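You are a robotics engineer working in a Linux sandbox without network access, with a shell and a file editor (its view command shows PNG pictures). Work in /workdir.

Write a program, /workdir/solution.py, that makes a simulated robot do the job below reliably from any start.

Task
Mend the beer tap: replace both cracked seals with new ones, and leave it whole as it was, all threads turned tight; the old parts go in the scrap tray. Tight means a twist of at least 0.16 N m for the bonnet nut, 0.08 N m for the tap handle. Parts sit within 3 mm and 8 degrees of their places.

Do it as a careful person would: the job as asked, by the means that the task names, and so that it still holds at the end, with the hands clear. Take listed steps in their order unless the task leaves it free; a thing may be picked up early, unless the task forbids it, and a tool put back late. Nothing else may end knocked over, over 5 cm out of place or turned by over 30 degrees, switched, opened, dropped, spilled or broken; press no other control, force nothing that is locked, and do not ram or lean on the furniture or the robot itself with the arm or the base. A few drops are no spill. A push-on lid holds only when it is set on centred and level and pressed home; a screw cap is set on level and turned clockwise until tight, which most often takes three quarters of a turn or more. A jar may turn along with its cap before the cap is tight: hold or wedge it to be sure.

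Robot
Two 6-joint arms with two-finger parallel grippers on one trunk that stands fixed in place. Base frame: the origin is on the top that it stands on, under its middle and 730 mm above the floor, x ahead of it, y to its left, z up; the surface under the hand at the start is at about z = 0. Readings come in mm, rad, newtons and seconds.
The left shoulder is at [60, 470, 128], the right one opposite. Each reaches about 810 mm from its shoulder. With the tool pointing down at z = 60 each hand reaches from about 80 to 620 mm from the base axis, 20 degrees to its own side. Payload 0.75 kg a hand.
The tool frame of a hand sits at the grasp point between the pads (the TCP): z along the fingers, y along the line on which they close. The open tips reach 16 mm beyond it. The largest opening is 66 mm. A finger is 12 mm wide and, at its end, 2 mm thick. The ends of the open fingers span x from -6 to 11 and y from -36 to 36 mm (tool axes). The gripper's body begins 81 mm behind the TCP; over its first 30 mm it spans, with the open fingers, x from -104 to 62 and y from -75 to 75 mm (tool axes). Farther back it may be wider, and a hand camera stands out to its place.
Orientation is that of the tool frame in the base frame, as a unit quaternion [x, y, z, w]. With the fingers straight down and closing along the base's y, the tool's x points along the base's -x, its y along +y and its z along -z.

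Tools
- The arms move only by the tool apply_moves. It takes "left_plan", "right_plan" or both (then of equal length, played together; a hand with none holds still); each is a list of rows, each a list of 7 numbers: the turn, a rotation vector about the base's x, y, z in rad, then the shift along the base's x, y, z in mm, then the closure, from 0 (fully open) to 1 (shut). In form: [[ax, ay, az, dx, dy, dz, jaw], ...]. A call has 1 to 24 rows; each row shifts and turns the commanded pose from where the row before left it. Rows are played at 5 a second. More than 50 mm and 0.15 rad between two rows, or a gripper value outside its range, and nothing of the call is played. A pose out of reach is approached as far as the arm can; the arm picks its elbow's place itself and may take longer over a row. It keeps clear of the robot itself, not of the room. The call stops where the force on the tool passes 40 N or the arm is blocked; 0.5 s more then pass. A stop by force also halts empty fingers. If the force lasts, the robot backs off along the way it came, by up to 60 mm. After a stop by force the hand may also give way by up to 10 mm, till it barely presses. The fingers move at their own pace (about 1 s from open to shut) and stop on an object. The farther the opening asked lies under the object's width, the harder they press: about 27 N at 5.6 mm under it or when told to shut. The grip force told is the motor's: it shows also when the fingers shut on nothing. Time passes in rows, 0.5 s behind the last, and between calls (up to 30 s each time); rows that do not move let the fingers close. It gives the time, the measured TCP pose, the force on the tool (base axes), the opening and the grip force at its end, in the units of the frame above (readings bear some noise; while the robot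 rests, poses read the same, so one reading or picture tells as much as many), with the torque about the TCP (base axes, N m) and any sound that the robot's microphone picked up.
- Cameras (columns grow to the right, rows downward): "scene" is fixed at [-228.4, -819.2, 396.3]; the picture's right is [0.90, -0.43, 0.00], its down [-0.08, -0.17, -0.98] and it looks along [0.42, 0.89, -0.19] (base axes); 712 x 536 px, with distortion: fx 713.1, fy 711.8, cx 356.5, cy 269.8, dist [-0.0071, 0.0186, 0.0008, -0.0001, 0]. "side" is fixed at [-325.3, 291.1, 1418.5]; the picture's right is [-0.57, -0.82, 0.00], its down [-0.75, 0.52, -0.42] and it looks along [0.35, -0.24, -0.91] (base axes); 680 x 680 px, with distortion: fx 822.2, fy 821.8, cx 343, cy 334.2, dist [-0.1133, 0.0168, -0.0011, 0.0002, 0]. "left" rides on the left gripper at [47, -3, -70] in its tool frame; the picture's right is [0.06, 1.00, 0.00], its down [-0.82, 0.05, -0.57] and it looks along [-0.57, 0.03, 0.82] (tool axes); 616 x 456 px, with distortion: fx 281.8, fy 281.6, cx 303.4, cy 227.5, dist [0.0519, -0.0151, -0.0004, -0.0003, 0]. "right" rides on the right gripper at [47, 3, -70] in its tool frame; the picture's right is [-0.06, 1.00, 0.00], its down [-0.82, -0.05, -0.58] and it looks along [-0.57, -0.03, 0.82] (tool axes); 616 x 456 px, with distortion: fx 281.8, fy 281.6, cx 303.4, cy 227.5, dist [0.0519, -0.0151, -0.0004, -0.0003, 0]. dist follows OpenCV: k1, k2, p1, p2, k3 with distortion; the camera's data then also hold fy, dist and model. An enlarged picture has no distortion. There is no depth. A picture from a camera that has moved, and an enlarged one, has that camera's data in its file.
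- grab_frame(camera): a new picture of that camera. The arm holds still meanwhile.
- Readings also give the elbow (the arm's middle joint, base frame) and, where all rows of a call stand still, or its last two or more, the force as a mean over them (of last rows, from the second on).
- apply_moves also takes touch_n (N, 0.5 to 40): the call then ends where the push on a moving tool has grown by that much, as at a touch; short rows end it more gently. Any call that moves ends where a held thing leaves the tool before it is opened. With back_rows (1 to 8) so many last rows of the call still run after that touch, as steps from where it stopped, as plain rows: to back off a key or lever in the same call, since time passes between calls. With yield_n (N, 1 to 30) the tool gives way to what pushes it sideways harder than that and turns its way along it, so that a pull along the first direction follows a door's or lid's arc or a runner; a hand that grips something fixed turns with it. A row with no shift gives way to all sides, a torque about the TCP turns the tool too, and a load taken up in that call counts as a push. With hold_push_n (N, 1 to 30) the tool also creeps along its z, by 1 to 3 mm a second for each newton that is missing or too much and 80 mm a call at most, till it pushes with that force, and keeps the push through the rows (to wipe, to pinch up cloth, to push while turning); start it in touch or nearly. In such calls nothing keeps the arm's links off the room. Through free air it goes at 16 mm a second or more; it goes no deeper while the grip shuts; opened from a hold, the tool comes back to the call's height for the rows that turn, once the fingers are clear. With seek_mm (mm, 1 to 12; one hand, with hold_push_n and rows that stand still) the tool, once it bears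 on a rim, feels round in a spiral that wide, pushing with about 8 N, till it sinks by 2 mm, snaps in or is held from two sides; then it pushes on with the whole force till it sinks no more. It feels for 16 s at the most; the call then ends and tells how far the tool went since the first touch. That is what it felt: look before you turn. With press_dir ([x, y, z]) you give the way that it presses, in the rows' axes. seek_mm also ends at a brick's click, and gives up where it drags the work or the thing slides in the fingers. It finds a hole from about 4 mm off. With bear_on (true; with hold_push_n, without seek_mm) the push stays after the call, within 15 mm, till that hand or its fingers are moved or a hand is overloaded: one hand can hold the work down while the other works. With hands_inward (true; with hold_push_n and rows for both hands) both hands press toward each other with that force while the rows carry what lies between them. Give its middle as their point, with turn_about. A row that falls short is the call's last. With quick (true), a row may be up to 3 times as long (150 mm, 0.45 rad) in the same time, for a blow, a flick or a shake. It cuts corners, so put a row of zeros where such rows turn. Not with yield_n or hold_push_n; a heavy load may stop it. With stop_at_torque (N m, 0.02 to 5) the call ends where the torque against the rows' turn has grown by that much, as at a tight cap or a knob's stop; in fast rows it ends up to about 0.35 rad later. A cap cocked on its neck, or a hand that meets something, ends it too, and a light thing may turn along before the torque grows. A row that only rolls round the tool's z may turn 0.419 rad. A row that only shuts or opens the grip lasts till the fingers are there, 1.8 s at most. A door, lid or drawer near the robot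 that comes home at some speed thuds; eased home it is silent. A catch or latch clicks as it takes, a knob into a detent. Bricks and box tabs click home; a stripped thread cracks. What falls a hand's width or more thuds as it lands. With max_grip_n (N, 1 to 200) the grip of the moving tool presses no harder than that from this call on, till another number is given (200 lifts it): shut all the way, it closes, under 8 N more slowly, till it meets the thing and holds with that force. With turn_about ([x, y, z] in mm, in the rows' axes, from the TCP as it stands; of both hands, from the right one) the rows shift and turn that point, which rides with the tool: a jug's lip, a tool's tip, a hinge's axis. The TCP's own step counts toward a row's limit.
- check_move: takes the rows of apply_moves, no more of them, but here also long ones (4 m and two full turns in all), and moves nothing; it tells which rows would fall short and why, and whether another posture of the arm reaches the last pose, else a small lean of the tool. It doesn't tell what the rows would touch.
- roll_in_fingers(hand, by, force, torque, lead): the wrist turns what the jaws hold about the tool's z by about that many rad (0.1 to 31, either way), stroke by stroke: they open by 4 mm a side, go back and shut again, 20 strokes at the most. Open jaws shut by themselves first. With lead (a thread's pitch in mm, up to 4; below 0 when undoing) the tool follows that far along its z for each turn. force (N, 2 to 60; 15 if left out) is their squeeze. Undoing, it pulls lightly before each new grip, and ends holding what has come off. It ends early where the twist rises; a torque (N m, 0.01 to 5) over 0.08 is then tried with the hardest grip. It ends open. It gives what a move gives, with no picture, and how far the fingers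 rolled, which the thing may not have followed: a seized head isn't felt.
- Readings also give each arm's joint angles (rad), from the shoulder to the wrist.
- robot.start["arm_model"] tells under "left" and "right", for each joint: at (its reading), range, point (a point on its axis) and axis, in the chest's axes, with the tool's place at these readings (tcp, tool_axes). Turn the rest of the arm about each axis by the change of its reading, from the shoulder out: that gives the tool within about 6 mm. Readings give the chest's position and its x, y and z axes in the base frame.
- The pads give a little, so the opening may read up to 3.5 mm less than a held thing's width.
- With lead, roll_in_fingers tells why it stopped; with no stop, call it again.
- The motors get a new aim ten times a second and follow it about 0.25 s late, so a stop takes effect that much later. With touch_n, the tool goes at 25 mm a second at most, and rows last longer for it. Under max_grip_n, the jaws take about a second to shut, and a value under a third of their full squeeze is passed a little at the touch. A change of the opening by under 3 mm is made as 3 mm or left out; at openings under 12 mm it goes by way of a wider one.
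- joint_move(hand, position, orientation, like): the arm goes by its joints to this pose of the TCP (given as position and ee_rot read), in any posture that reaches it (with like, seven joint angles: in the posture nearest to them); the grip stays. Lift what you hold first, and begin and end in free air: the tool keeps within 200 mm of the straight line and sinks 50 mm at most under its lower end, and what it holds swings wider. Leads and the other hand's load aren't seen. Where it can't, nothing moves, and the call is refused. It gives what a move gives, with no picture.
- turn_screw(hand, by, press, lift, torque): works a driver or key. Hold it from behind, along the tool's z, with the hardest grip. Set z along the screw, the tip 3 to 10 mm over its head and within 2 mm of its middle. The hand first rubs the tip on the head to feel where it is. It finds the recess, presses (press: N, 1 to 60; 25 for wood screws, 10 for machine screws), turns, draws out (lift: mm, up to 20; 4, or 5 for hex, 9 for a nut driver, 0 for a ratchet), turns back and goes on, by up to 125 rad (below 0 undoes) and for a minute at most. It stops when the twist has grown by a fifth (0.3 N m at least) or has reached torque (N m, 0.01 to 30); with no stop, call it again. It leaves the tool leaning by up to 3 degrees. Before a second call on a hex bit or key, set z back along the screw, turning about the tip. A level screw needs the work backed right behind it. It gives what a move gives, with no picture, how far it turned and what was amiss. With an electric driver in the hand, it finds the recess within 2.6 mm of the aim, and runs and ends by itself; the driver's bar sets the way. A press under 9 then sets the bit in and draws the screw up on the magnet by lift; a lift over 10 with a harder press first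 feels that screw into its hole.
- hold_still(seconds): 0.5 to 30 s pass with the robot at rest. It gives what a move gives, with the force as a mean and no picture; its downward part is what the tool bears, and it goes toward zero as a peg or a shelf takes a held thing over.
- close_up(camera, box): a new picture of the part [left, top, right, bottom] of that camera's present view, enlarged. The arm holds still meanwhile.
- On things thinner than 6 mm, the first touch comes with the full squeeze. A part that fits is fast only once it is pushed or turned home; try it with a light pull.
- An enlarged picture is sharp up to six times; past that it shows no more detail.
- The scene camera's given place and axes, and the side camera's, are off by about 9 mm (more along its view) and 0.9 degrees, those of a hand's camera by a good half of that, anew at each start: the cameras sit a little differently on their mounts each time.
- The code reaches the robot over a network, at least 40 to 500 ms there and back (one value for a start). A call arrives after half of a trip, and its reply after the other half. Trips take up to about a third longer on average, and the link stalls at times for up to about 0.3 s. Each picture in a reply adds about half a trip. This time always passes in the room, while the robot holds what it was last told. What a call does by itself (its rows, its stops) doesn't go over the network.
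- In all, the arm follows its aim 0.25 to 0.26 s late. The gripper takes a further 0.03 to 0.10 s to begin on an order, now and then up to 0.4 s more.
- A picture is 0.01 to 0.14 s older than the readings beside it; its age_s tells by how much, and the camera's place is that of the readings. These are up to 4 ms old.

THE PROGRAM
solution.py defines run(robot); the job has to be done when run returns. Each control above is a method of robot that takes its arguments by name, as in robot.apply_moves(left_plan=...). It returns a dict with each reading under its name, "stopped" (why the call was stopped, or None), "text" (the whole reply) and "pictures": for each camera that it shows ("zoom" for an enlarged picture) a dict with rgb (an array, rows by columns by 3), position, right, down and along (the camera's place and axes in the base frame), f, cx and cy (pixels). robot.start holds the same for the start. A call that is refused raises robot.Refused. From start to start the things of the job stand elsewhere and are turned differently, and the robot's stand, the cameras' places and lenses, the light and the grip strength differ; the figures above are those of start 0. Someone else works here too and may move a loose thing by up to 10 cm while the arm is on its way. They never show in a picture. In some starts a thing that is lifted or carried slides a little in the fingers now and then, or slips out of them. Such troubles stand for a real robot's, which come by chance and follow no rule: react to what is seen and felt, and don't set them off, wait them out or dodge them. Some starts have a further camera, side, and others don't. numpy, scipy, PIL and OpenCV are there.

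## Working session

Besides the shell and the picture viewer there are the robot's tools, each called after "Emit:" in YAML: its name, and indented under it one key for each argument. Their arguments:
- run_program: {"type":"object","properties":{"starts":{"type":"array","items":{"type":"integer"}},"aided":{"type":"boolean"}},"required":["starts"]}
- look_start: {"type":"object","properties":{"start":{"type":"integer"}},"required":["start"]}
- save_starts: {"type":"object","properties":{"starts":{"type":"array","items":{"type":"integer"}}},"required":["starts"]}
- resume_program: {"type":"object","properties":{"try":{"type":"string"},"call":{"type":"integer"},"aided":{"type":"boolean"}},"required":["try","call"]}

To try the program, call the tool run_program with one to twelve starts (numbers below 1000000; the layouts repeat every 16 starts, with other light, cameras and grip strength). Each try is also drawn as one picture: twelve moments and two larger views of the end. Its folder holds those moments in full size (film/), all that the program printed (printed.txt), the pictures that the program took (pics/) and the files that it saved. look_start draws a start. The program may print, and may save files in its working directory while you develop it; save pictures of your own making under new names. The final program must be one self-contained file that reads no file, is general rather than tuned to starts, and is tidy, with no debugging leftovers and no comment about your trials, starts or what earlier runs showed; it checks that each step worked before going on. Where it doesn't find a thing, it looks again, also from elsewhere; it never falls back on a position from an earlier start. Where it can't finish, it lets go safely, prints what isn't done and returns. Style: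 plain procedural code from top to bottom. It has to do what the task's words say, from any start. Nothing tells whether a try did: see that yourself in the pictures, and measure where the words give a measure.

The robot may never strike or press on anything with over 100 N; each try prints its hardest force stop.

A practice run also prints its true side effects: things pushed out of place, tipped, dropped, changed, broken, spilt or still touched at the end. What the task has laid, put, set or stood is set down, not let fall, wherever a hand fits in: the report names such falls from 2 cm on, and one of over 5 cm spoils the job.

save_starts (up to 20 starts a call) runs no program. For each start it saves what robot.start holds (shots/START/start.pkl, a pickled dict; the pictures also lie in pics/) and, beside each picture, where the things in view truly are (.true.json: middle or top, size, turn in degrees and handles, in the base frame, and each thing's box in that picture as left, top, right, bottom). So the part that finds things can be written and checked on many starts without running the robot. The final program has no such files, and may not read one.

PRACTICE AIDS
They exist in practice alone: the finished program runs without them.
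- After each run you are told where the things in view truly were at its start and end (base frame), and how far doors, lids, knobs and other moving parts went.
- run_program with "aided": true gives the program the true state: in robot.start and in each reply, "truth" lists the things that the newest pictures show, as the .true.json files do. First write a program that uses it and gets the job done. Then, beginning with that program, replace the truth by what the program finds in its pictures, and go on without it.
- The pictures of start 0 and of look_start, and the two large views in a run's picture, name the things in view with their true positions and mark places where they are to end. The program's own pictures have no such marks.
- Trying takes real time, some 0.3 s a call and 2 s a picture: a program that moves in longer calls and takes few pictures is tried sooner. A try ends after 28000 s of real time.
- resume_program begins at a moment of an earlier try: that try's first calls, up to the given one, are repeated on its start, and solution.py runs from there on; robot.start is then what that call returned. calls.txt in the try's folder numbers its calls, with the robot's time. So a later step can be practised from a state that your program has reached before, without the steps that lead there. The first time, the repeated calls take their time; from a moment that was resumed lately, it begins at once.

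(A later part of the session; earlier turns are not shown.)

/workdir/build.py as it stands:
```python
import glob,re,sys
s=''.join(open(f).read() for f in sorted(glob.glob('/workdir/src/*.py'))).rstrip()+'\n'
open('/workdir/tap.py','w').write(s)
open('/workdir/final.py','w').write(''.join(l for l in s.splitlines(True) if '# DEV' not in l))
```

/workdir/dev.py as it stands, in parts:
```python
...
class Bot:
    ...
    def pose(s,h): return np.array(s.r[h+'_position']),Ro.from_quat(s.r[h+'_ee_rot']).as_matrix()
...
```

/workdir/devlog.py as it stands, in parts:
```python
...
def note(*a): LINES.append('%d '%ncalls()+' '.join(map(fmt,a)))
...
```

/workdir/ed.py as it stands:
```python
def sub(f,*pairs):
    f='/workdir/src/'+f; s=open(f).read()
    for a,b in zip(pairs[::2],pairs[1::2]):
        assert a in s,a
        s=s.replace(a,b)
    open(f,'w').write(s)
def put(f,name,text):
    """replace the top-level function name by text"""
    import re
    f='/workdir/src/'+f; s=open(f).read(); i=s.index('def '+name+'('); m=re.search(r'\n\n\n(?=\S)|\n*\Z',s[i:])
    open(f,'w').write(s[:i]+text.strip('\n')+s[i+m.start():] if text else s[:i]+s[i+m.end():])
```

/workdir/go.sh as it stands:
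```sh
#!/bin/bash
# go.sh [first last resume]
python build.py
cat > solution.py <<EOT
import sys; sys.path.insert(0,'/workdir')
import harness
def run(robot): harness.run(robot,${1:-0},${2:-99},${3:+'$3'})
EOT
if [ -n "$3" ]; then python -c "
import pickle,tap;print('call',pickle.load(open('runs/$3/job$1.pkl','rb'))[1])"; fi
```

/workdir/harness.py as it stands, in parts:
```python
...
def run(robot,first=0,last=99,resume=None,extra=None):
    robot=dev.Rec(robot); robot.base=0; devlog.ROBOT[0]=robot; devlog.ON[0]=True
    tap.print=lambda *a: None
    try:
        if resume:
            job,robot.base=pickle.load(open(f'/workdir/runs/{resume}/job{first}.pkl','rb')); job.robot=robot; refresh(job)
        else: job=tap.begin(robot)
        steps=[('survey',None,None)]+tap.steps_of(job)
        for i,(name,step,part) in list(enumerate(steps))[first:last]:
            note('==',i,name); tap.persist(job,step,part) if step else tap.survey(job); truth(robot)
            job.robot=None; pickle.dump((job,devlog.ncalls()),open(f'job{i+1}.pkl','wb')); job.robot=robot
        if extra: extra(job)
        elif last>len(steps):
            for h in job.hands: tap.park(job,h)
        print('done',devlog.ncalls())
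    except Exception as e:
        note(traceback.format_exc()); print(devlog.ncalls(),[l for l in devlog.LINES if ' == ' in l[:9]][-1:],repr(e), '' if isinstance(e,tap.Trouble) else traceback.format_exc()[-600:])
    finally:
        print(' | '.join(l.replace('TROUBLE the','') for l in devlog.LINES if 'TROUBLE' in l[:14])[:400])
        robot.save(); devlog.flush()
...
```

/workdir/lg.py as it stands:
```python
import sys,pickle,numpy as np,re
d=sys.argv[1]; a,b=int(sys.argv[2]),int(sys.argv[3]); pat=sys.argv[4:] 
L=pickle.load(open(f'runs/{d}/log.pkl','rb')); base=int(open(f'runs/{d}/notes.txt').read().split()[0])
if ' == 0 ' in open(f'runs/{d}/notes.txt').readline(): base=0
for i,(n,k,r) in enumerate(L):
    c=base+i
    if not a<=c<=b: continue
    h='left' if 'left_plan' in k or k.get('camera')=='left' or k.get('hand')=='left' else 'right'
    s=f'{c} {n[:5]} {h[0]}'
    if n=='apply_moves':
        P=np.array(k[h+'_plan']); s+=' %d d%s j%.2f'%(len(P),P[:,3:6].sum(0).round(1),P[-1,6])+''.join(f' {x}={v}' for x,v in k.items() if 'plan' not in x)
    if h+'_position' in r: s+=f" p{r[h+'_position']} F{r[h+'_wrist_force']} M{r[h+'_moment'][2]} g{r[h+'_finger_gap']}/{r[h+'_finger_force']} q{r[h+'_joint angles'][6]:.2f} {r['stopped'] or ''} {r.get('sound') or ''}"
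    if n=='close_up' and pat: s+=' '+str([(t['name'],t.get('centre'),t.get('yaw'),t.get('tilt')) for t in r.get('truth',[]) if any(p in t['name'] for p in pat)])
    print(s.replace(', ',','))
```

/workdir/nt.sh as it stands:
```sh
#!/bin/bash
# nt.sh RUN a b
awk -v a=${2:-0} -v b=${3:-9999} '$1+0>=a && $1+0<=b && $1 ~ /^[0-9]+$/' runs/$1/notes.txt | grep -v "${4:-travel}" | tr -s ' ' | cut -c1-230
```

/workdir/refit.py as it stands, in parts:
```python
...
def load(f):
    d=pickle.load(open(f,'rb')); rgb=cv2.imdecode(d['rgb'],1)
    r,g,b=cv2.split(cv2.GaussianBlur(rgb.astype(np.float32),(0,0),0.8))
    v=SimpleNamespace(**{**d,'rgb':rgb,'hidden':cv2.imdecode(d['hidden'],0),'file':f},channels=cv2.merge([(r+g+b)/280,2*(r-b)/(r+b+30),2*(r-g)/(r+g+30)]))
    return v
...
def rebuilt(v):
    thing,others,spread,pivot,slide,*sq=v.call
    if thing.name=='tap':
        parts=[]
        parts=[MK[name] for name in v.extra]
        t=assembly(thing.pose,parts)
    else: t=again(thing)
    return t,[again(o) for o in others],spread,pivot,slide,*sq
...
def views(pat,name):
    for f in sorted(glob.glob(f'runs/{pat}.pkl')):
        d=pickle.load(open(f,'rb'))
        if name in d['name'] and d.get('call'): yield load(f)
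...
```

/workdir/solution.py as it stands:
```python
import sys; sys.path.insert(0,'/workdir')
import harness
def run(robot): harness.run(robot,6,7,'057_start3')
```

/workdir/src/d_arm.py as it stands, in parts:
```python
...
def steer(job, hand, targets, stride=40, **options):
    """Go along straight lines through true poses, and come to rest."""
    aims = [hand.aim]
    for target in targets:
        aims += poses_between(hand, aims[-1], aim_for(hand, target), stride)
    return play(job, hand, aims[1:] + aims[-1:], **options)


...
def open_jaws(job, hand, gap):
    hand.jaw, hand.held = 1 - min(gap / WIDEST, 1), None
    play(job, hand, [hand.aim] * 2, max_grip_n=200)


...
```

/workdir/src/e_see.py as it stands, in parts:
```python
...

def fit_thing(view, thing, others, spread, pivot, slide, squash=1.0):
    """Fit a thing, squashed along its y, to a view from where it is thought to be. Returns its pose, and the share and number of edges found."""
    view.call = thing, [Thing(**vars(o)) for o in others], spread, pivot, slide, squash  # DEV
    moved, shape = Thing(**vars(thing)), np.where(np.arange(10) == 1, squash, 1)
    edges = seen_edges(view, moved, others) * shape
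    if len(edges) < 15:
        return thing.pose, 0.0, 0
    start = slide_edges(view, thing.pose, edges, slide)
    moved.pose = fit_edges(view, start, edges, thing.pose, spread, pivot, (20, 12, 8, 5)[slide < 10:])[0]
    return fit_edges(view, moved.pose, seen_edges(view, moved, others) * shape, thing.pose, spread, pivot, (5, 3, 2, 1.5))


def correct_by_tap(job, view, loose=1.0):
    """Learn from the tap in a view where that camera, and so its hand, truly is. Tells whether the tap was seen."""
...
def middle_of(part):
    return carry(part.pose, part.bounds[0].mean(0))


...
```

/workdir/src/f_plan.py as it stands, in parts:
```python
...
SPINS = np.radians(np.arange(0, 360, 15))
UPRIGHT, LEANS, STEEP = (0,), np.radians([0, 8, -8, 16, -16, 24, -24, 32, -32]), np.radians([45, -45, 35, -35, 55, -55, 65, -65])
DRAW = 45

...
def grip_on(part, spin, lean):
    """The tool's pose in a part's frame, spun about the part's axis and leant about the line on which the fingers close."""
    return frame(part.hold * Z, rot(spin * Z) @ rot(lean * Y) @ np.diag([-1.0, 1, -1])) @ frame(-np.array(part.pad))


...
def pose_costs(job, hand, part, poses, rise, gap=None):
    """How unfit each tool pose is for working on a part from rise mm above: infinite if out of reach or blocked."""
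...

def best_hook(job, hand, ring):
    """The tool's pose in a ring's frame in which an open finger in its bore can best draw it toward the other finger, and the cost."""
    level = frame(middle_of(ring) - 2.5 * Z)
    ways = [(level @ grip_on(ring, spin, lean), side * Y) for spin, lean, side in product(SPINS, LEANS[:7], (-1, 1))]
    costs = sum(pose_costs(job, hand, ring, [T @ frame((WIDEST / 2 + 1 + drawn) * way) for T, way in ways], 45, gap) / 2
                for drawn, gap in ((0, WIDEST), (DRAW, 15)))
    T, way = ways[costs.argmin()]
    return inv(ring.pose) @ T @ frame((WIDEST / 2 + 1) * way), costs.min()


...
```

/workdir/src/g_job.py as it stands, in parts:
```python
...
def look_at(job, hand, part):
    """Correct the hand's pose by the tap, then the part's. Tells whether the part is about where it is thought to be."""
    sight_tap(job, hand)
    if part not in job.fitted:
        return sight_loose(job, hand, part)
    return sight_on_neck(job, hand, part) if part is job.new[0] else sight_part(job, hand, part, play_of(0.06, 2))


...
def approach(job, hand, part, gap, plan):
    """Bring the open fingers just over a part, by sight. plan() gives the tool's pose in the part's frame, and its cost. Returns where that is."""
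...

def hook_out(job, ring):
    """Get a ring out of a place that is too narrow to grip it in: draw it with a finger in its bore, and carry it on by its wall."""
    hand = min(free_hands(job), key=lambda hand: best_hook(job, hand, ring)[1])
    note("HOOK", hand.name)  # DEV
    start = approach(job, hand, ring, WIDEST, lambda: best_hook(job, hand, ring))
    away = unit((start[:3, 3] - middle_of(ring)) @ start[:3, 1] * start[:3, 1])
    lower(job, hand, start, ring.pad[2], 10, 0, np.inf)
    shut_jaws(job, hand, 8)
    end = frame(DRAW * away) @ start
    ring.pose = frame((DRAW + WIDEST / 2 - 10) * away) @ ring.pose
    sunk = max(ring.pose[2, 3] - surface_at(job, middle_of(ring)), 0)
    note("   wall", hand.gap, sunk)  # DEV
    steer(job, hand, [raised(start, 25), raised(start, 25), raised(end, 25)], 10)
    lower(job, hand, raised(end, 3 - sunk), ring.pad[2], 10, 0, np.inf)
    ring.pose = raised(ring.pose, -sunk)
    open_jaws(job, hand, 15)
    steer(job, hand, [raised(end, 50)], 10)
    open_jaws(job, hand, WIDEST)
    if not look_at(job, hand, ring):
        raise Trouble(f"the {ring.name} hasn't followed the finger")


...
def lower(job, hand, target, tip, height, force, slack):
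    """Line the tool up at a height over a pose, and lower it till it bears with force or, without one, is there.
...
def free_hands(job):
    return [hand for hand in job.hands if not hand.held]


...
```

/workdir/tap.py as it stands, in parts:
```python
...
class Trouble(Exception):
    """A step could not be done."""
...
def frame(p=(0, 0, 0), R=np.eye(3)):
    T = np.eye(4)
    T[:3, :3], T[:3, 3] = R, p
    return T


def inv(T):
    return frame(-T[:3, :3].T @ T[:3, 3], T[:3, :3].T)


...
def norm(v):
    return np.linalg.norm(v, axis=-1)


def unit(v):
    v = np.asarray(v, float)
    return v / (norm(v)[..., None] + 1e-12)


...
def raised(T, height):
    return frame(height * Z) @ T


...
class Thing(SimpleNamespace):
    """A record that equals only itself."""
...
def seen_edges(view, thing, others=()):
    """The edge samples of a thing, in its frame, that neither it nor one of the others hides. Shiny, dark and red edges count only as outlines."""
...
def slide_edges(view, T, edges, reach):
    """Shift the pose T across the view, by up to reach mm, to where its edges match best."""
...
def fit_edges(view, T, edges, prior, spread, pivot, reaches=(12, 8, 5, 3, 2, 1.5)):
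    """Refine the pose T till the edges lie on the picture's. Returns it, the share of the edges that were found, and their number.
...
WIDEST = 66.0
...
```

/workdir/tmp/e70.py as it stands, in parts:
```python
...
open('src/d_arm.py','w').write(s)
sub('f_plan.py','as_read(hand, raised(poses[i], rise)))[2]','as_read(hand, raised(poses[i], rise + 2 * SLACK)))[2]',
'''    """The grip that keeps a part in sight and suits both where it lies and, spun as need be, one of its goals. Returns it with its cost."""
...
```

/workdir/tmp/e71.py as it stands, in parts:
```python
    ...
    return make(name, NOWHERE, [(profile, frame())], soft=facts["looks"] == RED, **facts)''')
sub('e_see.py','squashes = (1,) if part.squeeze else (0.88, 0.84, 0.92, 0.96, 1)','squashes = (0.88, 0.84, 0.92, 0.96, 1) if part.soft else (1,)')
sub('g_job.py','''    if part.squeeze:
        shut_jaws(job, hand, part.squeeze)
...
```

```bash
cd /workdir && python - <<'EOF'
s=open('harness.py').read()
s=s.replace('''    try:
        if resume:
''','''    try:
        if resume and '*' in resume:
            import glob,re
            def far(f):
                j=pickle.load(open(f,'rb'))[0]
                return sum(tap.norm(h.read[:3,3]-robot.start[h.name+'_position']) for h in j.hands)
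            f=min(glob.glob(f'/workdir/runs/{resume}/job*.pkl'),key=far); resume=f.split('/')[-2]; n=last-first; first=int(re.findall(r'job(\\d+)',f)[0]); last=first+n
            print('resumed',resume,first,round(far(f),1))
        if resume:
''')
open('harness.py','w').write(s)
s=open('go.sh').read()
s=s[:s.index('if [ -n')]+'''if [ -n "$3" ]; then python -c "
import pickle,tap,glob
for f in sorted(glob.glob('runs/$3/job$1.pkl')): print(f,'call',pickle.load(open(f,'rb'))[1])"; fi
'''
open('go.sh','w').write(s)
EOF
./go.sh 6 7 '057_*'; cat solution.py
```

```text
runs/057_start1/job6.pkl call 238
runs/057_start11/job6.pkl call 241
runs/057_start13/job6.pkl call 244
runs/057_start2/job6.pkl call 237
runs/057_start3/job6.pkl call 275
runs/057_start7/job6.pkl call 260
import sys; sys.path.insert(0,'/workdir')
import harness
def run(robot): harness.run(robot,6,7,'057_*')
```

Emit:
resume_program:
  try: "057_start3"
  call: 275
  aided: true

```text
start 3: the program ran to its end; ended at 587 s after 50 calls; force stops 0; side effects: tap lever is still touched; picture: runs/059_start3/film.png
truly, at the start (base frame, mm): new seal middle [317.0, 185.0, 5.0], turned 43.0 degrees; tap lever middle [175.0, 0.0, 109.0], turned -90.0 degrees; new seal middle [81.0, 6.0, 5.0], turned -64.0 degrees; bonnet nut middle [175.0, 0.0, 103.0], turned -90.0 degrees; tap handle middle [175.0, 0.0, 175.0], turned -90.0 degrees; tap scrap top [175.0, -274.0, 4.0], turned -107.0 degrees; leaflet middle [469.0, 99.0, 133.0], turned -90.0 degrees; spares block middle [215.0, 199.0, 8.0], turned -106.0 degrees; scrap tray middle [175.0, -274.0, 13.0], turned -107.0 degrees
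truly, at the end (base frame, mm): new seal middle [305.0, 60.0, 5.0], turned 42.0 degrees; tap lever middle [229.0, 352.0, 171.0], turned -180.0 degrees; new seal middle [81.0, 6.0, 5.0], turned -64.0 degrees; bonnet nut middle [264.0, -118.0, 20.0], turned -122.0 degrees; tap handle middle [176.0, -118.0, 35.0], turned -176.0 degrees; cracked seal middle [173.0, -304.0, 9.0], turned -82.0 degrees; cracked seal middle [186.0, -259.0, 9.0], turned -69.0 degrees; tap scrap top [175.0, -274.0, 4.0], turned -107.0 degrees; scrap tray middle [175.0, -274.0, 13.0], turned -107.0 degrees; spares block middle [215.0, 199.0, 8.0], turned -106.0 degrees; leaflet middle [469.0, 99.0, 133.0], turned -90.0 degrees
resumed 057_start3 6 0.4
done 325
```

Emit:
resume_program:
  try: "057_start7"
  call: 260
  aided: true

```text
start 7: the program ran to its end; ended at 679 s after 155 calls; force stops 0; side effects: tap lever is still touched; picture: runs/060_start7/film.png
truly, at the start (base frame, mm): new seal middle [97.0, 110.0, 5.0], turned -1.0 degrees; tap lever middle [125.0, 0.0, 109.0], turned -90.0 degrees; new seal middle [259.0, 279.0, 5.0], turned -28.0 degrees; bonnet nut middle [125.0, 0.0, 103.0], turned -90.0 degrees; tap handle middle [125.0, 0.0, 175.0], turned -90.0 degrees; tap scrap top [151.0, -184.0, 4.0], turned -102.0 degrees; leaflet middle [358.0, -17.0, 133.0], turned -84.0 degrees; scrap tray middle [151.0, -184.0, 13.0], turned -102.0 degrees; spares block middle [99.0, 244.0, 8.0], turned -83.0 degrees
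truly, at the end (base frame, mm): new seal middle [97.0, 110.0, 5.0], turned -1.0 degrees; tap lever middle [224.0, 371.0, 172.0], turned 2.0 degrees; new seal middle [259.0, 279.0, 5.0], turned -28.0 degrees; bonnet nut middle [239.0, -298.0, 20.0], turned -128.0 degrees; tap handle middle [129.0, -308.0, 35.0], turned 98.0 degrees; cracked seal middle [125.0, 0.0, 93.0], turned -90.0 degrees; cracked seal middle [156.0, -161.0, 9.0], turned -46.0 degrees; tap scrap top [151.0, -184.0, 4.0], turned -102.0 degrees; spares block middle [99.0, 244.0, 8.0], turned -83.0 degrees; leaflet middle [358.0, -17.0, 133.0], turned -84.0 degrees
resumed 057_start7 6 0.5
415 ['260 == 6 scrap the lower cracked seal'] Trouble('the right arm was stopped on its way: out of reach') 
269  lower cracked seal isn't where it was | 399  right arm was stopped on its way: out of reach | 403  right arm was stopped on its way: out of reach | 407  right arm was stopped on its way: out of reach | 411  right arm was stopped on its way: out of reach | 415  right arm was stopped on its way: out of reach
```

```bash
cd /workdir && ls runs | tail -4; for r in $(ls runs | tail -2); do ./nt.sh $r 0 9999 | grep "pinch\|TROUBLE\|in hand\|neck"; done; ./nt.sh 057_start3 485 545
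```

```text
057_start7
058_start3
059_start3
060_start7
299 pinch 22.20 21.10 2.10
304 pinch 21.70 21.10 2.37
309 pinch 21.20 23.00 8.63
312 in hand 0.85 1 [3.1 0.0 17.5] [-0.0 0.4 0.0]
316 in hand 0.94 1 [3.0 0.0 17.6] [-0.0 0.7 0.0]
269 TROUBLE the lower cracked seal isn't where it was
399 TROUBLE the right arm was stopped on its way: out of reach
403 TROUBLE the right arm was stopped on its way: out of reach
407 TROUBLE the right arm was stopped on its way: out of reach
411 TROUBLE the right arm was stopped on its way: out of reach
415 TROUBLE the right arm was stopped on its way: out of reach
487 tap left 0.89 342 [-0.4 -0.7 -0.3] [0.2 -0.1 -0.1]
489 part lever 0.86 [-0.2 0.6 -1.8] [-0.1 0.1 0.0]
489 TRUTH [(w seal,175,0,93,129,0),( lever,175,0,110,-92,0),(w seal,81,6,5,-64,0),(et nut,264,-118,20,-122,0),(handle,176,-118,35,-176,0)]
489 == 9 fit the upper new seal
489 ready? left inf
489 HOOK left
490 grip 7.42 [0.0 0.0 -0.0 -195.0]
494 loose upper new seal 0.93 [84.5 15.1 0.4] 3 9
498 settled 1 [-0.4 -0.7 -0.7] lag [-1.5 -1.4 -0.7] elbow 1.50 [0.4 -0.3 -0.0]
500 part upper new seal 0.78 [-0.3 -0.2 -0.3] [-0.1 -0.6 -0.0]
503 settled 2 [0.1 0.1 -0.6] lag [-1.3 -1.6 -2.1] elbow 1.49 [-0.1 -0.1 0.0]
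503 down 10 [-0.1 -0.1 10.6] 0.00
504 down 7 [-0.2 0.4 6.1] -0.90
505 down 4 [-0.1 -0.4 3.7] 0.20
506 down 2.50 [0.6 -0.4 2.5] 0.80
507 down 1.00 [0.4 -0.0 0.3] 0.20
509 wall 3.90 0
511 settled 0 [-0.3 -0.0 0.7] lag [-1.5 -1.6 -1.7] elbow 1.68 [0.2 0.1 0.2]
511 down 10 [0.3 0.0 9.3] 0.00
512 down 7 [0.2 0.0 6.9] -0.30
513 down 4 [0.2 0.4 4.4] 0.40
514 down 2.50 [0.1 0.1 2.2] 0.20
515 down 1.00 [0.2 0.0 0.6] 0.20
520 loose upper new seal 0.38 [79.4 50.0 7.1] 29 00000000000003000000030000
520 TROUBLE the upper new seal hasn't followed the finger
522 FIND upper new seal
527 tap left 0.97 113 [-0.1 2.4 0.5] [0.0 0.4 0.1]
529 loose upper new seal 0.51 [108.5 126.5 13.9] 96 00000000020000005000000000
529 ready? left inf
529 TAKE left upper new seal
530 TROUBLE the left hand can't get at the upper new seal
532 FIND upper new seal
536 loose upper new seal 0.55 [115.2 175.2 14.1] 96 00000000030000005000000000
536 ready? left inf
536 TAKE left upper new seal
537 TROUBLE the left hand can't get at the upper new seal
539 FIND upper new seal
543 loose upper new seal 0.51 [123.9 224.0 14.1] 96 00000000030000005000000000
543 ready? left inf
543 TAKE left upper new seal
544 TROUBLE the left hand can't get at the upper new seal
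```

```bash
cd /workdir && ./nt.sh 060_start7 260 403 xxx | cut -c1-170 | head -90; cat fs.py; cat devlog.py
```

```text
260 == 6 scrap the lower cracked seal
260 travel right [157.5 -187.5 150.0] via [195.7 150.0] merit 0.00
263 tray [0.0 0.0 0.0]
263 ready? right 7.86
263 TAKE right lower cracked seal
264 grip 8.16 [0.0 -0.0 0.0 -0.2]
264 travel right [133.6 -4.0 144.0] via [146.4 144.0] merit 0.00
267 tap right 0.92 334 [-0.4 -0.7 -0.1] [0.3 -0.2 0.1]
269 part lower cracked seal 0.35 [-1.1 -0.6 0.6] [-0.8 -0.2 0.0]
269 TROUBLE the lower cracked seal isn't where it was
271 FIND lower cracked seal
272 travel right [130.7 -4.0 154.0] via [186.8 154.0] merit 0.00
275 tap right 0.92 345 [-0.1 0.1 -0.2] [-0.1 0.0 -0.1]
277 part lower cracked seal 0.35 [-1.2 -0.5 0.5] [-0.5 -0.0 0.0]
278 travel right [125.0 -41.3 116.8] via [154.4 116.8] merit 0.00
281 tap right 0.84 209 [-0.7 -0.2 3.1] [-0.7 -1.1 0.1]
283 loose lower cracked seal 0.00 [109.0 37.8 7.4] 0 00000000000000000000000000
283 travel right [230.0 -360.0 200.0] via [108.3 200.0] merit 0.00
284 travel left [50.0 170.0 335.0] via [197.4 335.0] merit 0.00
287 travel left [140.0 170.0 335.0] via [334.9 335.0] merit 0.00
290 travel left [230.0 170.0 335.0] via [334.5 335.0] merit 0.00
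293 travel left [320.0 170.0 335.0] via [334.9 335.0] merit 0.00
296 travel left [230.0 360.0 200.0] via [337.1 200.0] merit 0.00
297 travel right [50.0 -170.0 335.0] via [196.1 335.0] merit 0.00
300 travel right [140.0 -170.0 335.0] via [329.7 335.0] merit 0.00
303 travel right [230.0 -170.0 335.0] via [332.8 335.0] merit 0.00
306 travel right [320.0 -170.0 335.0] via [333.1 335.0] merit 0.00
309 tap left 0.88 306 [-0.8 -2.7 -1.1] [0.6 0.1 -0.2]
309 tap left 0.89 332 [-0.5 -0.9 0.2] [-0.2 -0.6 0.1]
309 tap left 0.99 137 [1.9 -0.3 0.1] [-0.0 0.1 0.1]
309 tap left 0.00 0 [0.0 0.0 0.0] [0.0 0.0 0.0]
309 tap left 0.00 0 [0.0 0.0 0.0] [0.0 0.0 0.0]
309 tap right 0.92 184 [-1.0 3.3 -3.3] [0.8 0.8 0.1]
309 tap right 0.86 327 [2.0 -1.1 -1.2] [-0.1 -0.3 -0.5]
309 tap right 0.99 132 [0.8 -1.3 -0.0] [-0.3 -0.4 -0.1]
309 tap right 0.00 0 [0.0 0.0 0.0] [0.0 0.0 0.0]
309 tap right 0.00 0 [0.0 0.0 0.0] [0.0 0.0 0.0]
309 spot [138.5 39.0 8.0]
310 travel right [138.5 84.0 65.5] via [330.9 95.5] merit 0.00
313 loose lower cracked seal 0.00 [138.5 39.0 0.0] 0 00000000000000000000000000
313 spot [164.7 -48.8 8.0]
314 travel right [187.2 -87.8 65.5] via [140.5 140.5] merit 0.00
318 loose lower cracked seal 0.00 [164.7 -48.8 0.0] 0 0
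318 spot [149.6 195.4 8.0]
319 travel right [185.9 153.5 56.0] via [131.0 131.0 131.0] merit -1.91
322 loose lower cracked seal 0.00 [158.0 196.4 0.0] 2 0
322 spot [239.7 197.5 8.0]
323 travel right [212.5 141.2 47.0] via [59.2 47.0] merit 0.00
327 loose lower cracked seal 0.00 [242.6 190.3 -1.5] 1 0
327 travel right [230.0 -360.0 200.0] via [106.1 200.0] merit 0.00
329 travel left [50.0 170.0 335.0] via [194.8 335.0] merit 0.00
332 travel left [140.0 170.0 335.0] via [331.6 335.0] merit 0.00
335 travel left [230.0 170.0 335.0] via [334.3 335.0] merit 0.00
338 travel left [320.0 170.0 335.0] via [338.4 335.0] merit 0.00
341 travel left [230.0 360.0 200.0] via [336.5 200.0] merit 0.00
342 travel right [50.0 -170.0 335.0] via [196.4 335.0] merit 0.00
345 travel right [140.0 -170.0 335.0] via [333.2 335.0] merit 0.00
348 travel right [230.0 -170.0 335.0] via [332.2 335.0] merit 0.00
351 travel right [320.0 -170.0 335.0] via [335.3 335.0] merit 0.00
354 tap left 0.00 0 [-0.0 0.0 0.0] [0.0 0.0 0.0]
354 tap left 0.28 20 [4.9 -6.0 3.5] [-3.4 -2.5 0.8]
354 tap left 0.58 43 [-0.3 -0.2 -0.0] [-0.1 0.1 0.0]
354 tap left 0.58 43 [-0.7 -0.6 -1.0] [-0.1 0.2 0.3]
354 tap left 0.93 154 [-0.8 -0.8 -0.6] [-0.2 -0.6 -0.3]
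354 tap left 0.90 294 [-0.2 -0.3 -0.1] [-0.0 -0.2 -0.1]
354 tap right 0.90 319 [-1.7 2.3 -1.3] [0.5 1.2 0.3]
354 tap right 0.87 319 [1.2 -0.9 -0.6] [-0.3 -0.6 -0.1]
354 tap right 1.00 223 [0.8 -0.7 1.0] [-0.4 -0.5 0.0]
354 tap right 1.00 111 [-0.1 -0.5 -0.1] [-0.3 -0.1 -0.1]
354 spot [-92.4 -290.0 8.0]
355 travel right [-92.4 -290.0 65.5] via [336.4 65.5] merit 0.00
358 loose lower cracked seal 0.00 [-92.4 -290.0 0.0] 0 0
358 spot [-2.0 -292.8 8.0]
359 travel right [-2.0 -292.8 65.5] via [77.4 77.4] merit -0.40
362 loose lower cracked seal 0.00 [-2.0 -292.8 0.0] 0 0
362 spot [89.4 71.6 8.0]
363 travel right [89.4 71.6 65.5] via [153.4 153.4 153.4] merit 0.00
366 loose lower cracked seal 0.00 [92.7 65.7 -0.1] 0 0
366 spot [173.1 68.9 8.0]
367 travel right [173.1 68.9 65.5] via [64.7 65.5] merit -0.60
370 loose lower cracked seal 0.00 [173.7 69.8 0.3] 0 0
370 travel right [230.0 -360.0 200.0] via [137.2 200.0] merit 0.00
371 travel left [50.0 170.0 335.0] via [195.5 335.0] merit 0.00
374 travel left [140.0 170.0 335.0] via [335.6 335.0] merit 0.00
377 travel left [230.0 170.0 335.0] via [334.2 335.0] merit 0.00
380 travel left [320.0 170.0 335.0] via [333.2 335.0] merit 0.00
383 travel left [230.0 360.0 200.0] via [336.7 200.0] merit 0.00
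384 travel right [50.0 -170.0 335.0] via [194.1 306.8 335.0] merit -3.70
387 travel right [140.0 -170.0 335.0] via [333.8 335.0] merit 0.00
390 travel right [230.0 -170.0 335.0] via [332.6 335.0] merit 0.00
"""fs.py run:a:b ... -> contact sheet of overlays"""
import sys,glob,cv2
from refit import sheet
ims=[]
for s in sys.argv[1:]:
    d,a,b=s.split(':')
    for f in sorted(glob.glob(f'runs/{d}/fit_*.jpg')):
        if int(a)<=int(f.split('_')[-2])<=int(b):
            im=cv2.imread(f); cv2.putText(im,d[4:],(5,25),0,.8,(0,255,255),2); ims.append(im)
sheet(ims); print(len(ims))
import numpy as np, cv2, pickle
LINES=[]; IMS=[]; ROBOT=[None]; ON=[False]
def fmt(x):
    if isinstance(x,np.ndarray): return '['+' '.join(('%.1f'%v) for v in x.ravel())+']'
    if isinstance(x,float): return '%.2f'%x
    return str(x)
def ncalls(): return ROBOT[0].base+len(ROBOT[0].log)-1 if ROBOT[0] else 0
def note(*a): LINES.append('%d '%ncalls()+' '.join(map(fmt,a)))
def keep(v,label,thing=None,T=None,extra=None):
    if not ON[0]: return
    pickle.dump(dict(rgb=cv2.imencode('.png',v.rgb)[1],hidden=cv2.imencode('.png',v.hidden)[1],f=v.f,centre=v.centre,pose=v.pose,label=label,name=thing.name,prior=thing.pose,T=T,extra=extra,call=getattr(v,'call',None)),open('view_%04d_%d.pkl'%(ncalls(),len(IMS)),'wb'))
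    im=v.rgb.copy(); im[v.hidden>0]=im[v.hidden>0]//2+np.array([0,0,40],np.uint8)
    for uv,found in getattr(v,'debug',[])[-1:]:
        for p,f in zip(uv,found): cv2.circle(im,tuple((p*16).astype(int)),24,(0,255,0) if f else (255,0,255),-1,cv2.LINE_AA,4)
    cv2.putText(im,'%d %s'%(ncalls(),label),(5,445),0,.9,(255,255,0),2)
    cv2.imwrite('fit_%04d_%d.jpg'%(ncalls(),len(IMS)),im[...,::-1]); IMS.append(label)
def flush(): open('notes.txt','w').write('\n'.join(LINES)+'\n')
def audit(job,hand):
    if not ON[0] or not hand.held: return
    tr=ROBOT[0].log[-1][2].get('truth'); part=hand.held
    if not tr or abs(part.pose[:2,3]-job.tap.pose[:2,3]).max()>10: return
    key={'lever':'tap lever'}.get(part.name,part.name.replace('upper ','').replace('lower ',''))
    import tap
    mid=tap.middle_of(part); C=[np.array(t['centre']) for t in tr if t['name']==key and 'centre' in t]
    if not C: return
    c=min(C,key=lambda c:np.linalg.norm(c-mid)); t0=np.round(job.tap.pose[:3,3]/25)*25
    e=(mid-job.tap.pose[:3,3])-(c-t0)
    note('   ERR',part.name,e,'tool',tap.true_pose(hand)[:3,:3].T@e)
```

```bash
cd /workdir && cat refit.py; python fs.py 060_start7:267:283 057_start3:518:530
```

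```text
"""refit.py 'glob of view files' name  -> refit with the present models, contact sheet"""
import sys,glob,pickle,cv2,numpy as np,tap
from tap import *
np.set_printoptions(precision=2,suppress=True,linewidth=200)
def fresh():
    class R:
        start={'pictures':{h:{'f':1,'cx':1,'cy':1,'rgb':np.zeros((1,1,3))} for h in('left','right')}}
    tr,sw=tap.take_readings,tap.swing_to; tap.take_readings=tap.swing_to=lambda *a:None
    j=tap.begin(R); tap.take_readings,tap.swing_to=tr,sw
    return {t.name:t for t in j.parts+[j.tap,j.tray,j.block]}
MK=fresh()
def load(f):
    d=pickle.load(open(f,'rb')); rgb=cv2.imdecode(d['rgb'],1)
    r,g,b=cv2.split(cv2.GaussianBlur(rgb.astype(np.float32),(0,0),0.8))
    v=SimpleNamespace(**{**d,'rgb':rgb,'hidden':cv2.imdecode(d['hidden'],0),'file':f},channels=cv2.merge([(r+g+b)/280,2*(r-b)/(r+b+30),2*(r-g)/(r+g+30)]))
    return v
def again(t):
    return Thing(**{**vars(MK[t.name]),'pose':t.pose})
def rebuilt(v):
    thing,others,spread,pivot,slide,*sq=v.call
    if thing.name=='tap':
        parts=[]
        parts=[MK[name] for name in v.extra]
        t=assembly(thing.pose,parts)
    else: t=again(thing)
    return t,[again(o) for o in others],spread,pivot,slide,*sq
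def draw(v,label):
    im=(255*(v.rgb/255.)**0.7).astype(np.uint8); im[v.hidden>0]=im[v.hidden>0]//2+np.array([0,0,40],np.uint8)
    for uv,found in getattr(v,'debug',[])[-1:]:
        for p,f in zip(uv,found): cv2.circle(im,tuple((p*16).astype(int)),20,(0,255,0) if f else (255,0,255),-1,cv2.LINE_AA,4)
    cv2.putText(im,label,(5,445),0,.8,(255,255,0),2); return im[...,::-1]
def sheet(ims,cols=None):
    cols=cols or (2 if len(ims)<=4 else 3 if len(ims)<=9 else 4 if len(ims)<=16 else 5)
    ims=ims+[ims[0]*0]*(-len(ims)%cols); m=np.vstack([np.hstack(ims[i:i+cols]) for i in range(0,len(ims),cols)])
    s=min(1,1600/m.shape[1]); cv2.imwrite('tmp/m.png',cv2.resize(m,None,fx=s,fy=s,interpolation=cv2.INTER_AREA))
def views(pat,name):
    for f in sorted(glob.glob(f'runs/{pat}.pkl')):
        d=pickle.load(open(f,'rb'))
        if name in d['name'] and d.get('call'): yield load(f)
if __name__=='__main__':
    ims=[]; below=float(sys.argv[3]) if len(sys.argv)>3 else 2
    for v in views(sys.argv[1],sys.argv[2]):
        a=rebuilt(v); T,share,n=fit_thing(v,*a); D=inv(a[0].pose)@T
        tag=v.file.split('/')[1]+' '+v.file.split('_')[-2]
        if share<below:
            print(tag,v.label,'->',round(share,2),n,T[:3,3]-a[0].pose[:3,3],np.degrees(rotvec(D[:3,:3]))); ims.append(draw(v,'%s %.2f'%(tag,share)))
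    sheet(ims[:20])
9
```

View /workdir/tmp/m.png

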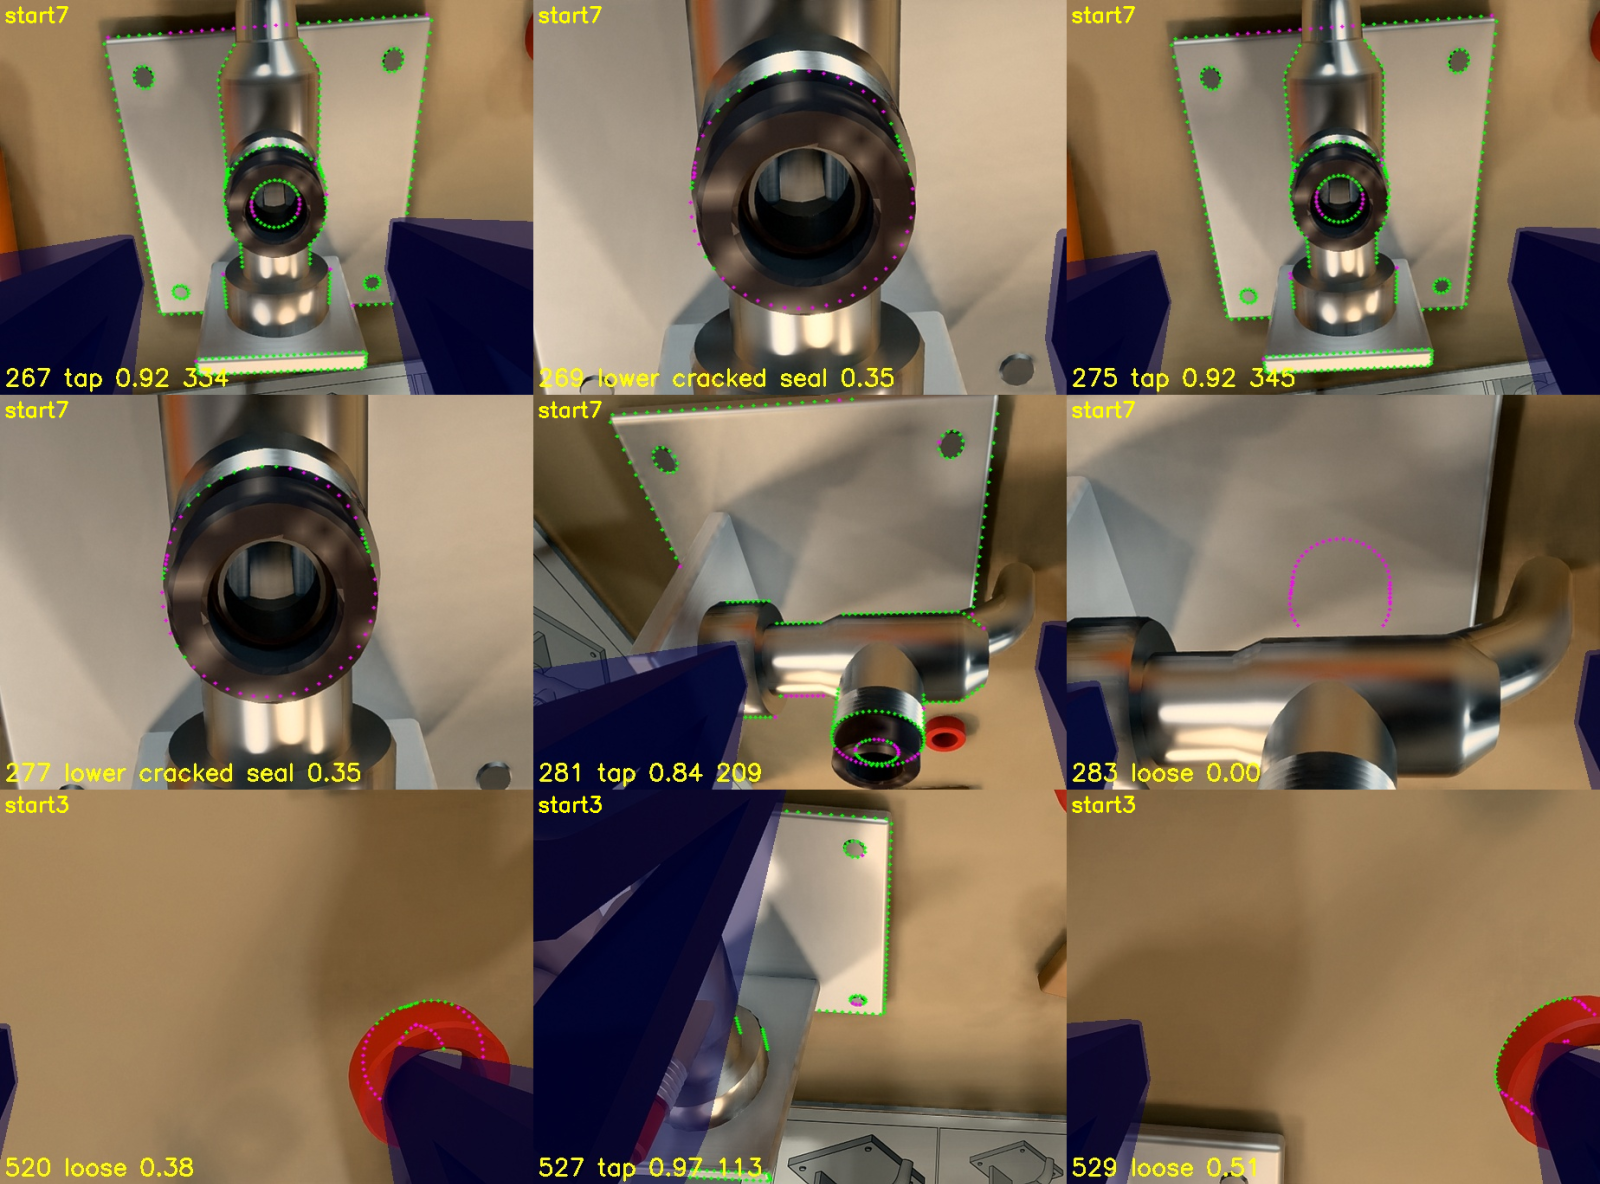

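```bash
cd /workdir && sed -i "s/if n=='close_up' and pat:/if pat:/; s/r.get('truth',\[\])/r.get('truth') or []/" lg.py && python lg.py 057_start3 502 521 "new seal" | sed "s/('new seal',\[175.0,0.0,93.0\],129.0,0)//" | cut -c1-210; for r in runs/05[1-7]_start*; do grep -H -A1 "wall\|followed" $r/notes.txt | grep "wall\|followed"; done
```

```text
502 apply l 9 d[ 0.2 -0.  -0.7] j0.00 p[93.6,47.7,36.1] F[-0.4,-1.6,4.6] M-0.02 g65.9/0.0 q-1.95   [,('new seal',[81.0,6.0,5.0],-64.0,0)]
503 apply l 9 d[-0.1 -0.3 -0.4] j0.00 p[93.3,47.0,35.8] F[0.0,-1.6,4.2] M-0.04 g65.9/0.0 q-1.95   [,('new seal',[81.0,6.0,5.0],-64.0,0)]
504 apply l 2 d[ 0.   0.1 -3.3] j0.00 p[93.2,47.5,31.3] F[0.0,-2.6,3.3] M-0.04 g65.9/0.1 q-1.95   [,('new seal',[81.0,6.0,5.0],-64.0,0)]
505 apply l 2 d[ 0.  0. -3.] j0.00 p[93.3,46.7,28.9] F[0.3,-2.0,4.4] M0.01 g65.9/0.0 q-1.95   [,('new seal',[81.0,6.0,5.0],-64.0,0)]
506 apply l 2 d[ 0.   0.  -1.5] j0.00 p[94.0,46.7,27.7] F[0.4,-1.7,5.0] M-0.05 g65.9/0.0 q-1.95   [,('new seal',[81.0,6.0,5.0],-64.0,0)]
507 apply l 2 d[ 0.   0.  -1.5] j0.00 p[93.8,47.1,25.5] F[-1.2,-2.3,4.4] M-0.03 g65.9/0.1 q-1.95   [,('new seal',[81.0,6.0,5.0],-64.0,0)]
508 apply l 2 d[0. 0. 0.] j1.00 max_grip_n=8 p[93.1,47.4,23.5] F[0.5,-2.3,6.2] M-0.02 g3.1/8.0 q-1.96   [,('new seal',[86.0,31.0,5.0],-60.0,0)]
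509 apply l 2 d[0. 0. 0.] j1.00 max_grip_n=8 p[93.1,47.5,23.5] F[-0.6,-4.6,4.8] M-0.05 g3.9/9.7 q-1.96   [,('new seal',[86.0,31.0,5.0],-60.0,1)]
510 apply l 10 d[11.6 43.5 23.6] j1.00 p[104.6,92.8,40.6] F[0.3,-13.1,-2.4] M-0.01 g3.9/9.4 q-1.99   [,('new seal',[98.0,76.0,22.0],-60.0,0)]
511 apply l 8 d[  0.   0. -12.] j1.00 p[105.3,90.7,37.6] F[-0.4,-1.7,4.8] M-0.02 g3.9/9.4 q-1.99   [,('new seal',[99.0,74.0,19.0],-60.0,1)]
512 apply l 2 d[-0.1 -0.  -2.6] j1.00 p[105.2,90.7,35.2] F[1.0,-2.1,4.5] M-0.07 g3.9/9.6 q-1.99   [,('new seal',[99.0,74.0,17.0],-60.0,1)]
513 apply l 2 d[ 0.  0. -3.] j1.00 p[105.2,91.1,32.7] F[-0.4,-1.3,5.2] M-0.02 g3.9/9.7 q-1.99   [,('new seal',[99.0,74.0,15.0],-60.0,1)]
514 apply l 2 d[ 0.   0.  -1.5] j1.00 p[105.1,90.8,30.5] F[0.5,-1.1,5.0] M-0.02 g3.9/9.7 q-1.99   [,('new seal',[99.0,74.0,12.0],-60.0,1)]
515 apply l 2 d[ 0.   0.  -1.5] j1.00 p[105.2,90.7,28.9] F[-0.6,-1.9,5.0] M-0.08 g3.9/9.6 q-1.99   [,('new seal',[99.0,74.0,11.0],-60.0,1)]
516 apply l 2 d[0. 0. 0.] j0.77 max_grip_n=200 p[104.4,90.8,28.4] F[-0.6,2.2,2.9] M-0.09 g14.8/0.1 q-1.99   [,('new seal',[97.0,70.0,10.0],-59.0,1)]
517 apply l 6 d[ 0.  0. 46.] j0.77 p[105.0,95.2,63.0] F[0.3,-0.6,-7.5] M0.02 g14.8/0.0 q-1.99   [,('new seal',[98.0,74.0,44.0],-58.0,2)]
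518 apply l 2 d[0. 0. 0.] j0.00 max_grip_n=200 p[105.6,94.5,64.8] F[0.7,-4.9,-4.8] M0.0 g65.9/0.1 q-1.99   [,('new seal',[92.0,49.0,45.0],-58.0,2)]
519 hold_ r p[220.2,-356.3,195.8] F[0.1,0.0,0.0] M0.0 g37.1/0.0 q0.61   [,('new seal',[92.0,48.0,46.0],-58.0,2)]
520 close l [,('new seal',[92.0,48.0,46.0],-58.0,2)]
521 apply l 2 d[0. 0. 0.] j0.00 max_grip_n=200 p[105.4,93.7,65.6] F[1.4,-6.5,-2.8] M0.03 g65.9/0.1 q-1.99   [,('new seal',[92.0,48.0,46.0],-58.0,2)]
runs/051_start3/notes.txt:355 TROUBLE the upper new seal hasn't followed the finger
runs/054_start3/notes.txt:370 TROUBLE the upper new seal hasn't followed the finger
runs/057_start3/notes.txt:509    wall 3.90 0
runs/057_start3/notes.txt:520 TROUBLE the upper new seal hasn't followed the finger
```

```bash
cd /workdir && cat > tmp/e72.py <<'EOF'
from ed import *
put('g_job.py','hook_out','''def hook_out(job, ring):
    """Get a ring out of a place that is too narrow to grip it in: dip one fingertip in its bore, and draw it along by closing the hand."""
    hand = min(free_hands(job), key=lambda hand: best_hook(job, hand, ring)[1])
    note("HOOK", hand.name)  # DEV
    start = approach(job, hand, ring, WIDEST, lambda: best_hook(job, hand, ring))
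    lower(job, hand, start, ring.pad[2], 10, 0, np.inf)
    open_jaws(job, hand, 12)
    ring.pose = frame(DRAW * unit((start[:3, 3] - middle_of(ring)) @ start[:3, 1] * start[:3, 1])) @ ring.pose
    open_jaws(job, hand, 17)
    steer(job, hand, [raised(start, 50)], 10)
    open_jaws(job, hand, WIDEST)
    if not look_at(job, hand, ring):
        raise Trouble(f"the {ring.name} hasn't followed the finger")
''')
put('f_plan.py','best_hook','''def best_hook(job, hand, ring):
    """The tool's pose in a ring's frame in which an open finger in its bore can best draw it out to where there is room, and the cost."""
    level = frame(middle_of(ring) - 1.0 * Z)
    ways = [(level @ grip_on(ring, spin, lean), side * Y) for spin, lean, side in product(SPINS, LEANS[:7], (-1, 1))]
    costs = sum(pose_costs(job, hand, ring, [T @ frame((WIDEST / 2 + 1 + drawn) * way) for T, way in ways], 45, WIDEST) / 2
                for drawn in (0, DRAW))
    T, way = ways[costs.argmin()]
    return inv(ring.pose) @ T @ frame((WIDEST / 2 + 1) * way), costs.min()
''')
sub('f_plan.py','DRAW = 45','DRAW = 24  # how far a closing finger draws a ring')
put('e_see.py','fit_thing','''def fit_thing(view, thing, others, spread, pivot, slide, squash=1.0):
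    """Fit a thing, squashed along its y, to a view from where it is thought to be. Returns its pose, and the share and number of edges found."""
    view.call = thing, [Thing(**vars(o)) for o in others], spread, pivot, slide, squash  # DEV
    moved, shape = Thing(**vars(thing)), np.where(np.arange(10) == 1, squash, 1)
    edges = seen_edges(view, moved, others) * shape
    if len(edges) < 15:
        return thing.pose, 0.0, 0
    start = slide_edges(view, thing.pose, edges, slide)
    moved.pose = fit_edges(view, start, edges, thing.pose, spread, pivot, (20, 12, 8, 5)[slide < 10:])[0]
    far = fit_edges(view, moved.pose, seen_edges(view, moved, others) * shape, thing.pose, spread, pivot, (5, 3, 2, 1.5))
    near = fit_edges(view, thing.pose, edges, thing.pose, spread, pivot, (5, 3, 2, 1.5)) if far[1] < 0.7 else far
    return max(far, near, key=lambda fit: fit[1])
''')
EOF
PYTHONPATH=. python tmp/e72.py && ./go.sh 9 10 '057_start3*' && python - <<'EOF'
from refit import *
import time
for v in views('0[56][0-9]_start*/view_*','cracked'):
    if v.label.startswith(('held','loose')): continue
    old=float(v.label.split()[-1])
    if old<0.62:
        a=rebuilt(v); T,share,n=fit_thing(v,*a)
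        print(v.file[5:-4],v.label,'->',round(share,2),n,T[:3,3]-a[0].pose[:3,3])
EOF
```

```text
runs/057_start3/job9.pkl call 489
051_start3/view_0163_30 upper cracked seal 0.61 -> 0.58 33 [-1.09 -1.07 -0.08]
051_start3/view_0238_50 lower cracked seal 0.41 -> 0.63 40 [0.02 0.12 0.14]
051_start3/view_0243_52 lower cracked seal 0.40 -> 0.76 48 [ 1.14  0.61 -1.08]
051_start3/view_0259_57 lower cracked seal 0.41 -> 0.6 38 [-0.3   0.07  0.9 ]
051_start9/view_0234_54 lower cracked seal 0.61 -> 0.69 44 [-0.53 -0.4  -0.01]
051_start9/view_0239_56 lower cracked seal 0.53 -> 0.69 44 [ 0.67  0.32 -1.04]
054_start1/view_0229_48 lower cracked seal 0.52 -> 0.52 33 [-0.2  -0.34  0.48]
054_start10/view_0162_28 upper cracked seal 0.38 -> 0.59 35 [-0.59  0.87 -0.25]
054_start10/view_0209_41 lower cracked seal 0.46 -> 0.47 30 [-0.71 -0.44 -0.38]
054_start10/view_0214_43 lower cracked seal 0.60 -> 0.6 38 [-0.15  0.03  0.02]
054_start4/view_0215_43 lower cracked seal 0.51 -> 0.51 33 [-0.04 -0.09  0.18]
054_start9/view_0156_27 upper cracked seal 0.41 -> 0.41 24 [-2.19 -0.81 -0.86]
057_start13/view_0283_47 lower cracked seal 0.52 -> 0.52 35 [-0.04  2.01  0.37]
057_start13/view_0293_49 lower cracked seal 0.36 -> 0.36 23 [-0.62 -0.77  0.53]
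057_start2/view_0246_40 lower cracked seal 0.55 -> 0.55 35 [-0.1  -1.07 -0.1 ]
057_start2/view_0274_47 lower cracked seal 0.53 -> 0.53 34 [-0.06 -0.21  0.59]
057_start3/view_0303_52 lower cracked seal 0.40 -> 0.73 47 [-0.18 -0.1   0.44]
057_start3/view_0312_55 lower cracked seal 0.52 -> 0.52 33 [-0.42 -0.01  1.81]
057_start3/view_0320_57 lower cracked seal 0.56 -> 0.56 35 [-0.61 -0.06  0.23]
057_start7/view_0269_41 lower cracked seal 0.35 -> 0.63 40 [ 0.08 -0.01 -0.1 ]
057_start7/view_0277_43 lower cracked seal 0.38 -> 0.68 44 [ 0.2   0.09 -0.06]
057_start7/view_0286_46 lower cracked seal 0.46 -> 0.48 30 [-0.19 -0.16  1.09]
057_start7/view_0293_48 lower cracked seal 0.44 -> 0.44 28 [-0.26 -0.03  0.63]
057_start7/view_0314_53 lower cracked seal 0.38 -> 0.67 43 [0.06 0.05 0.02]
057_start7/view_0346_60 lower cracked seal 0.33 -> 0.67 42 [ 0.07 -0.   -0.04]
060_start7/view_0269_2 lower cracked seal 0.35 -> 0.63 40 [ 0.15 -0.   -0.14]
060_start7/view_0277_4 lower cracked seal 0.35 -> 0.66 43 [ 0.14 -0.04 -0.37]
```

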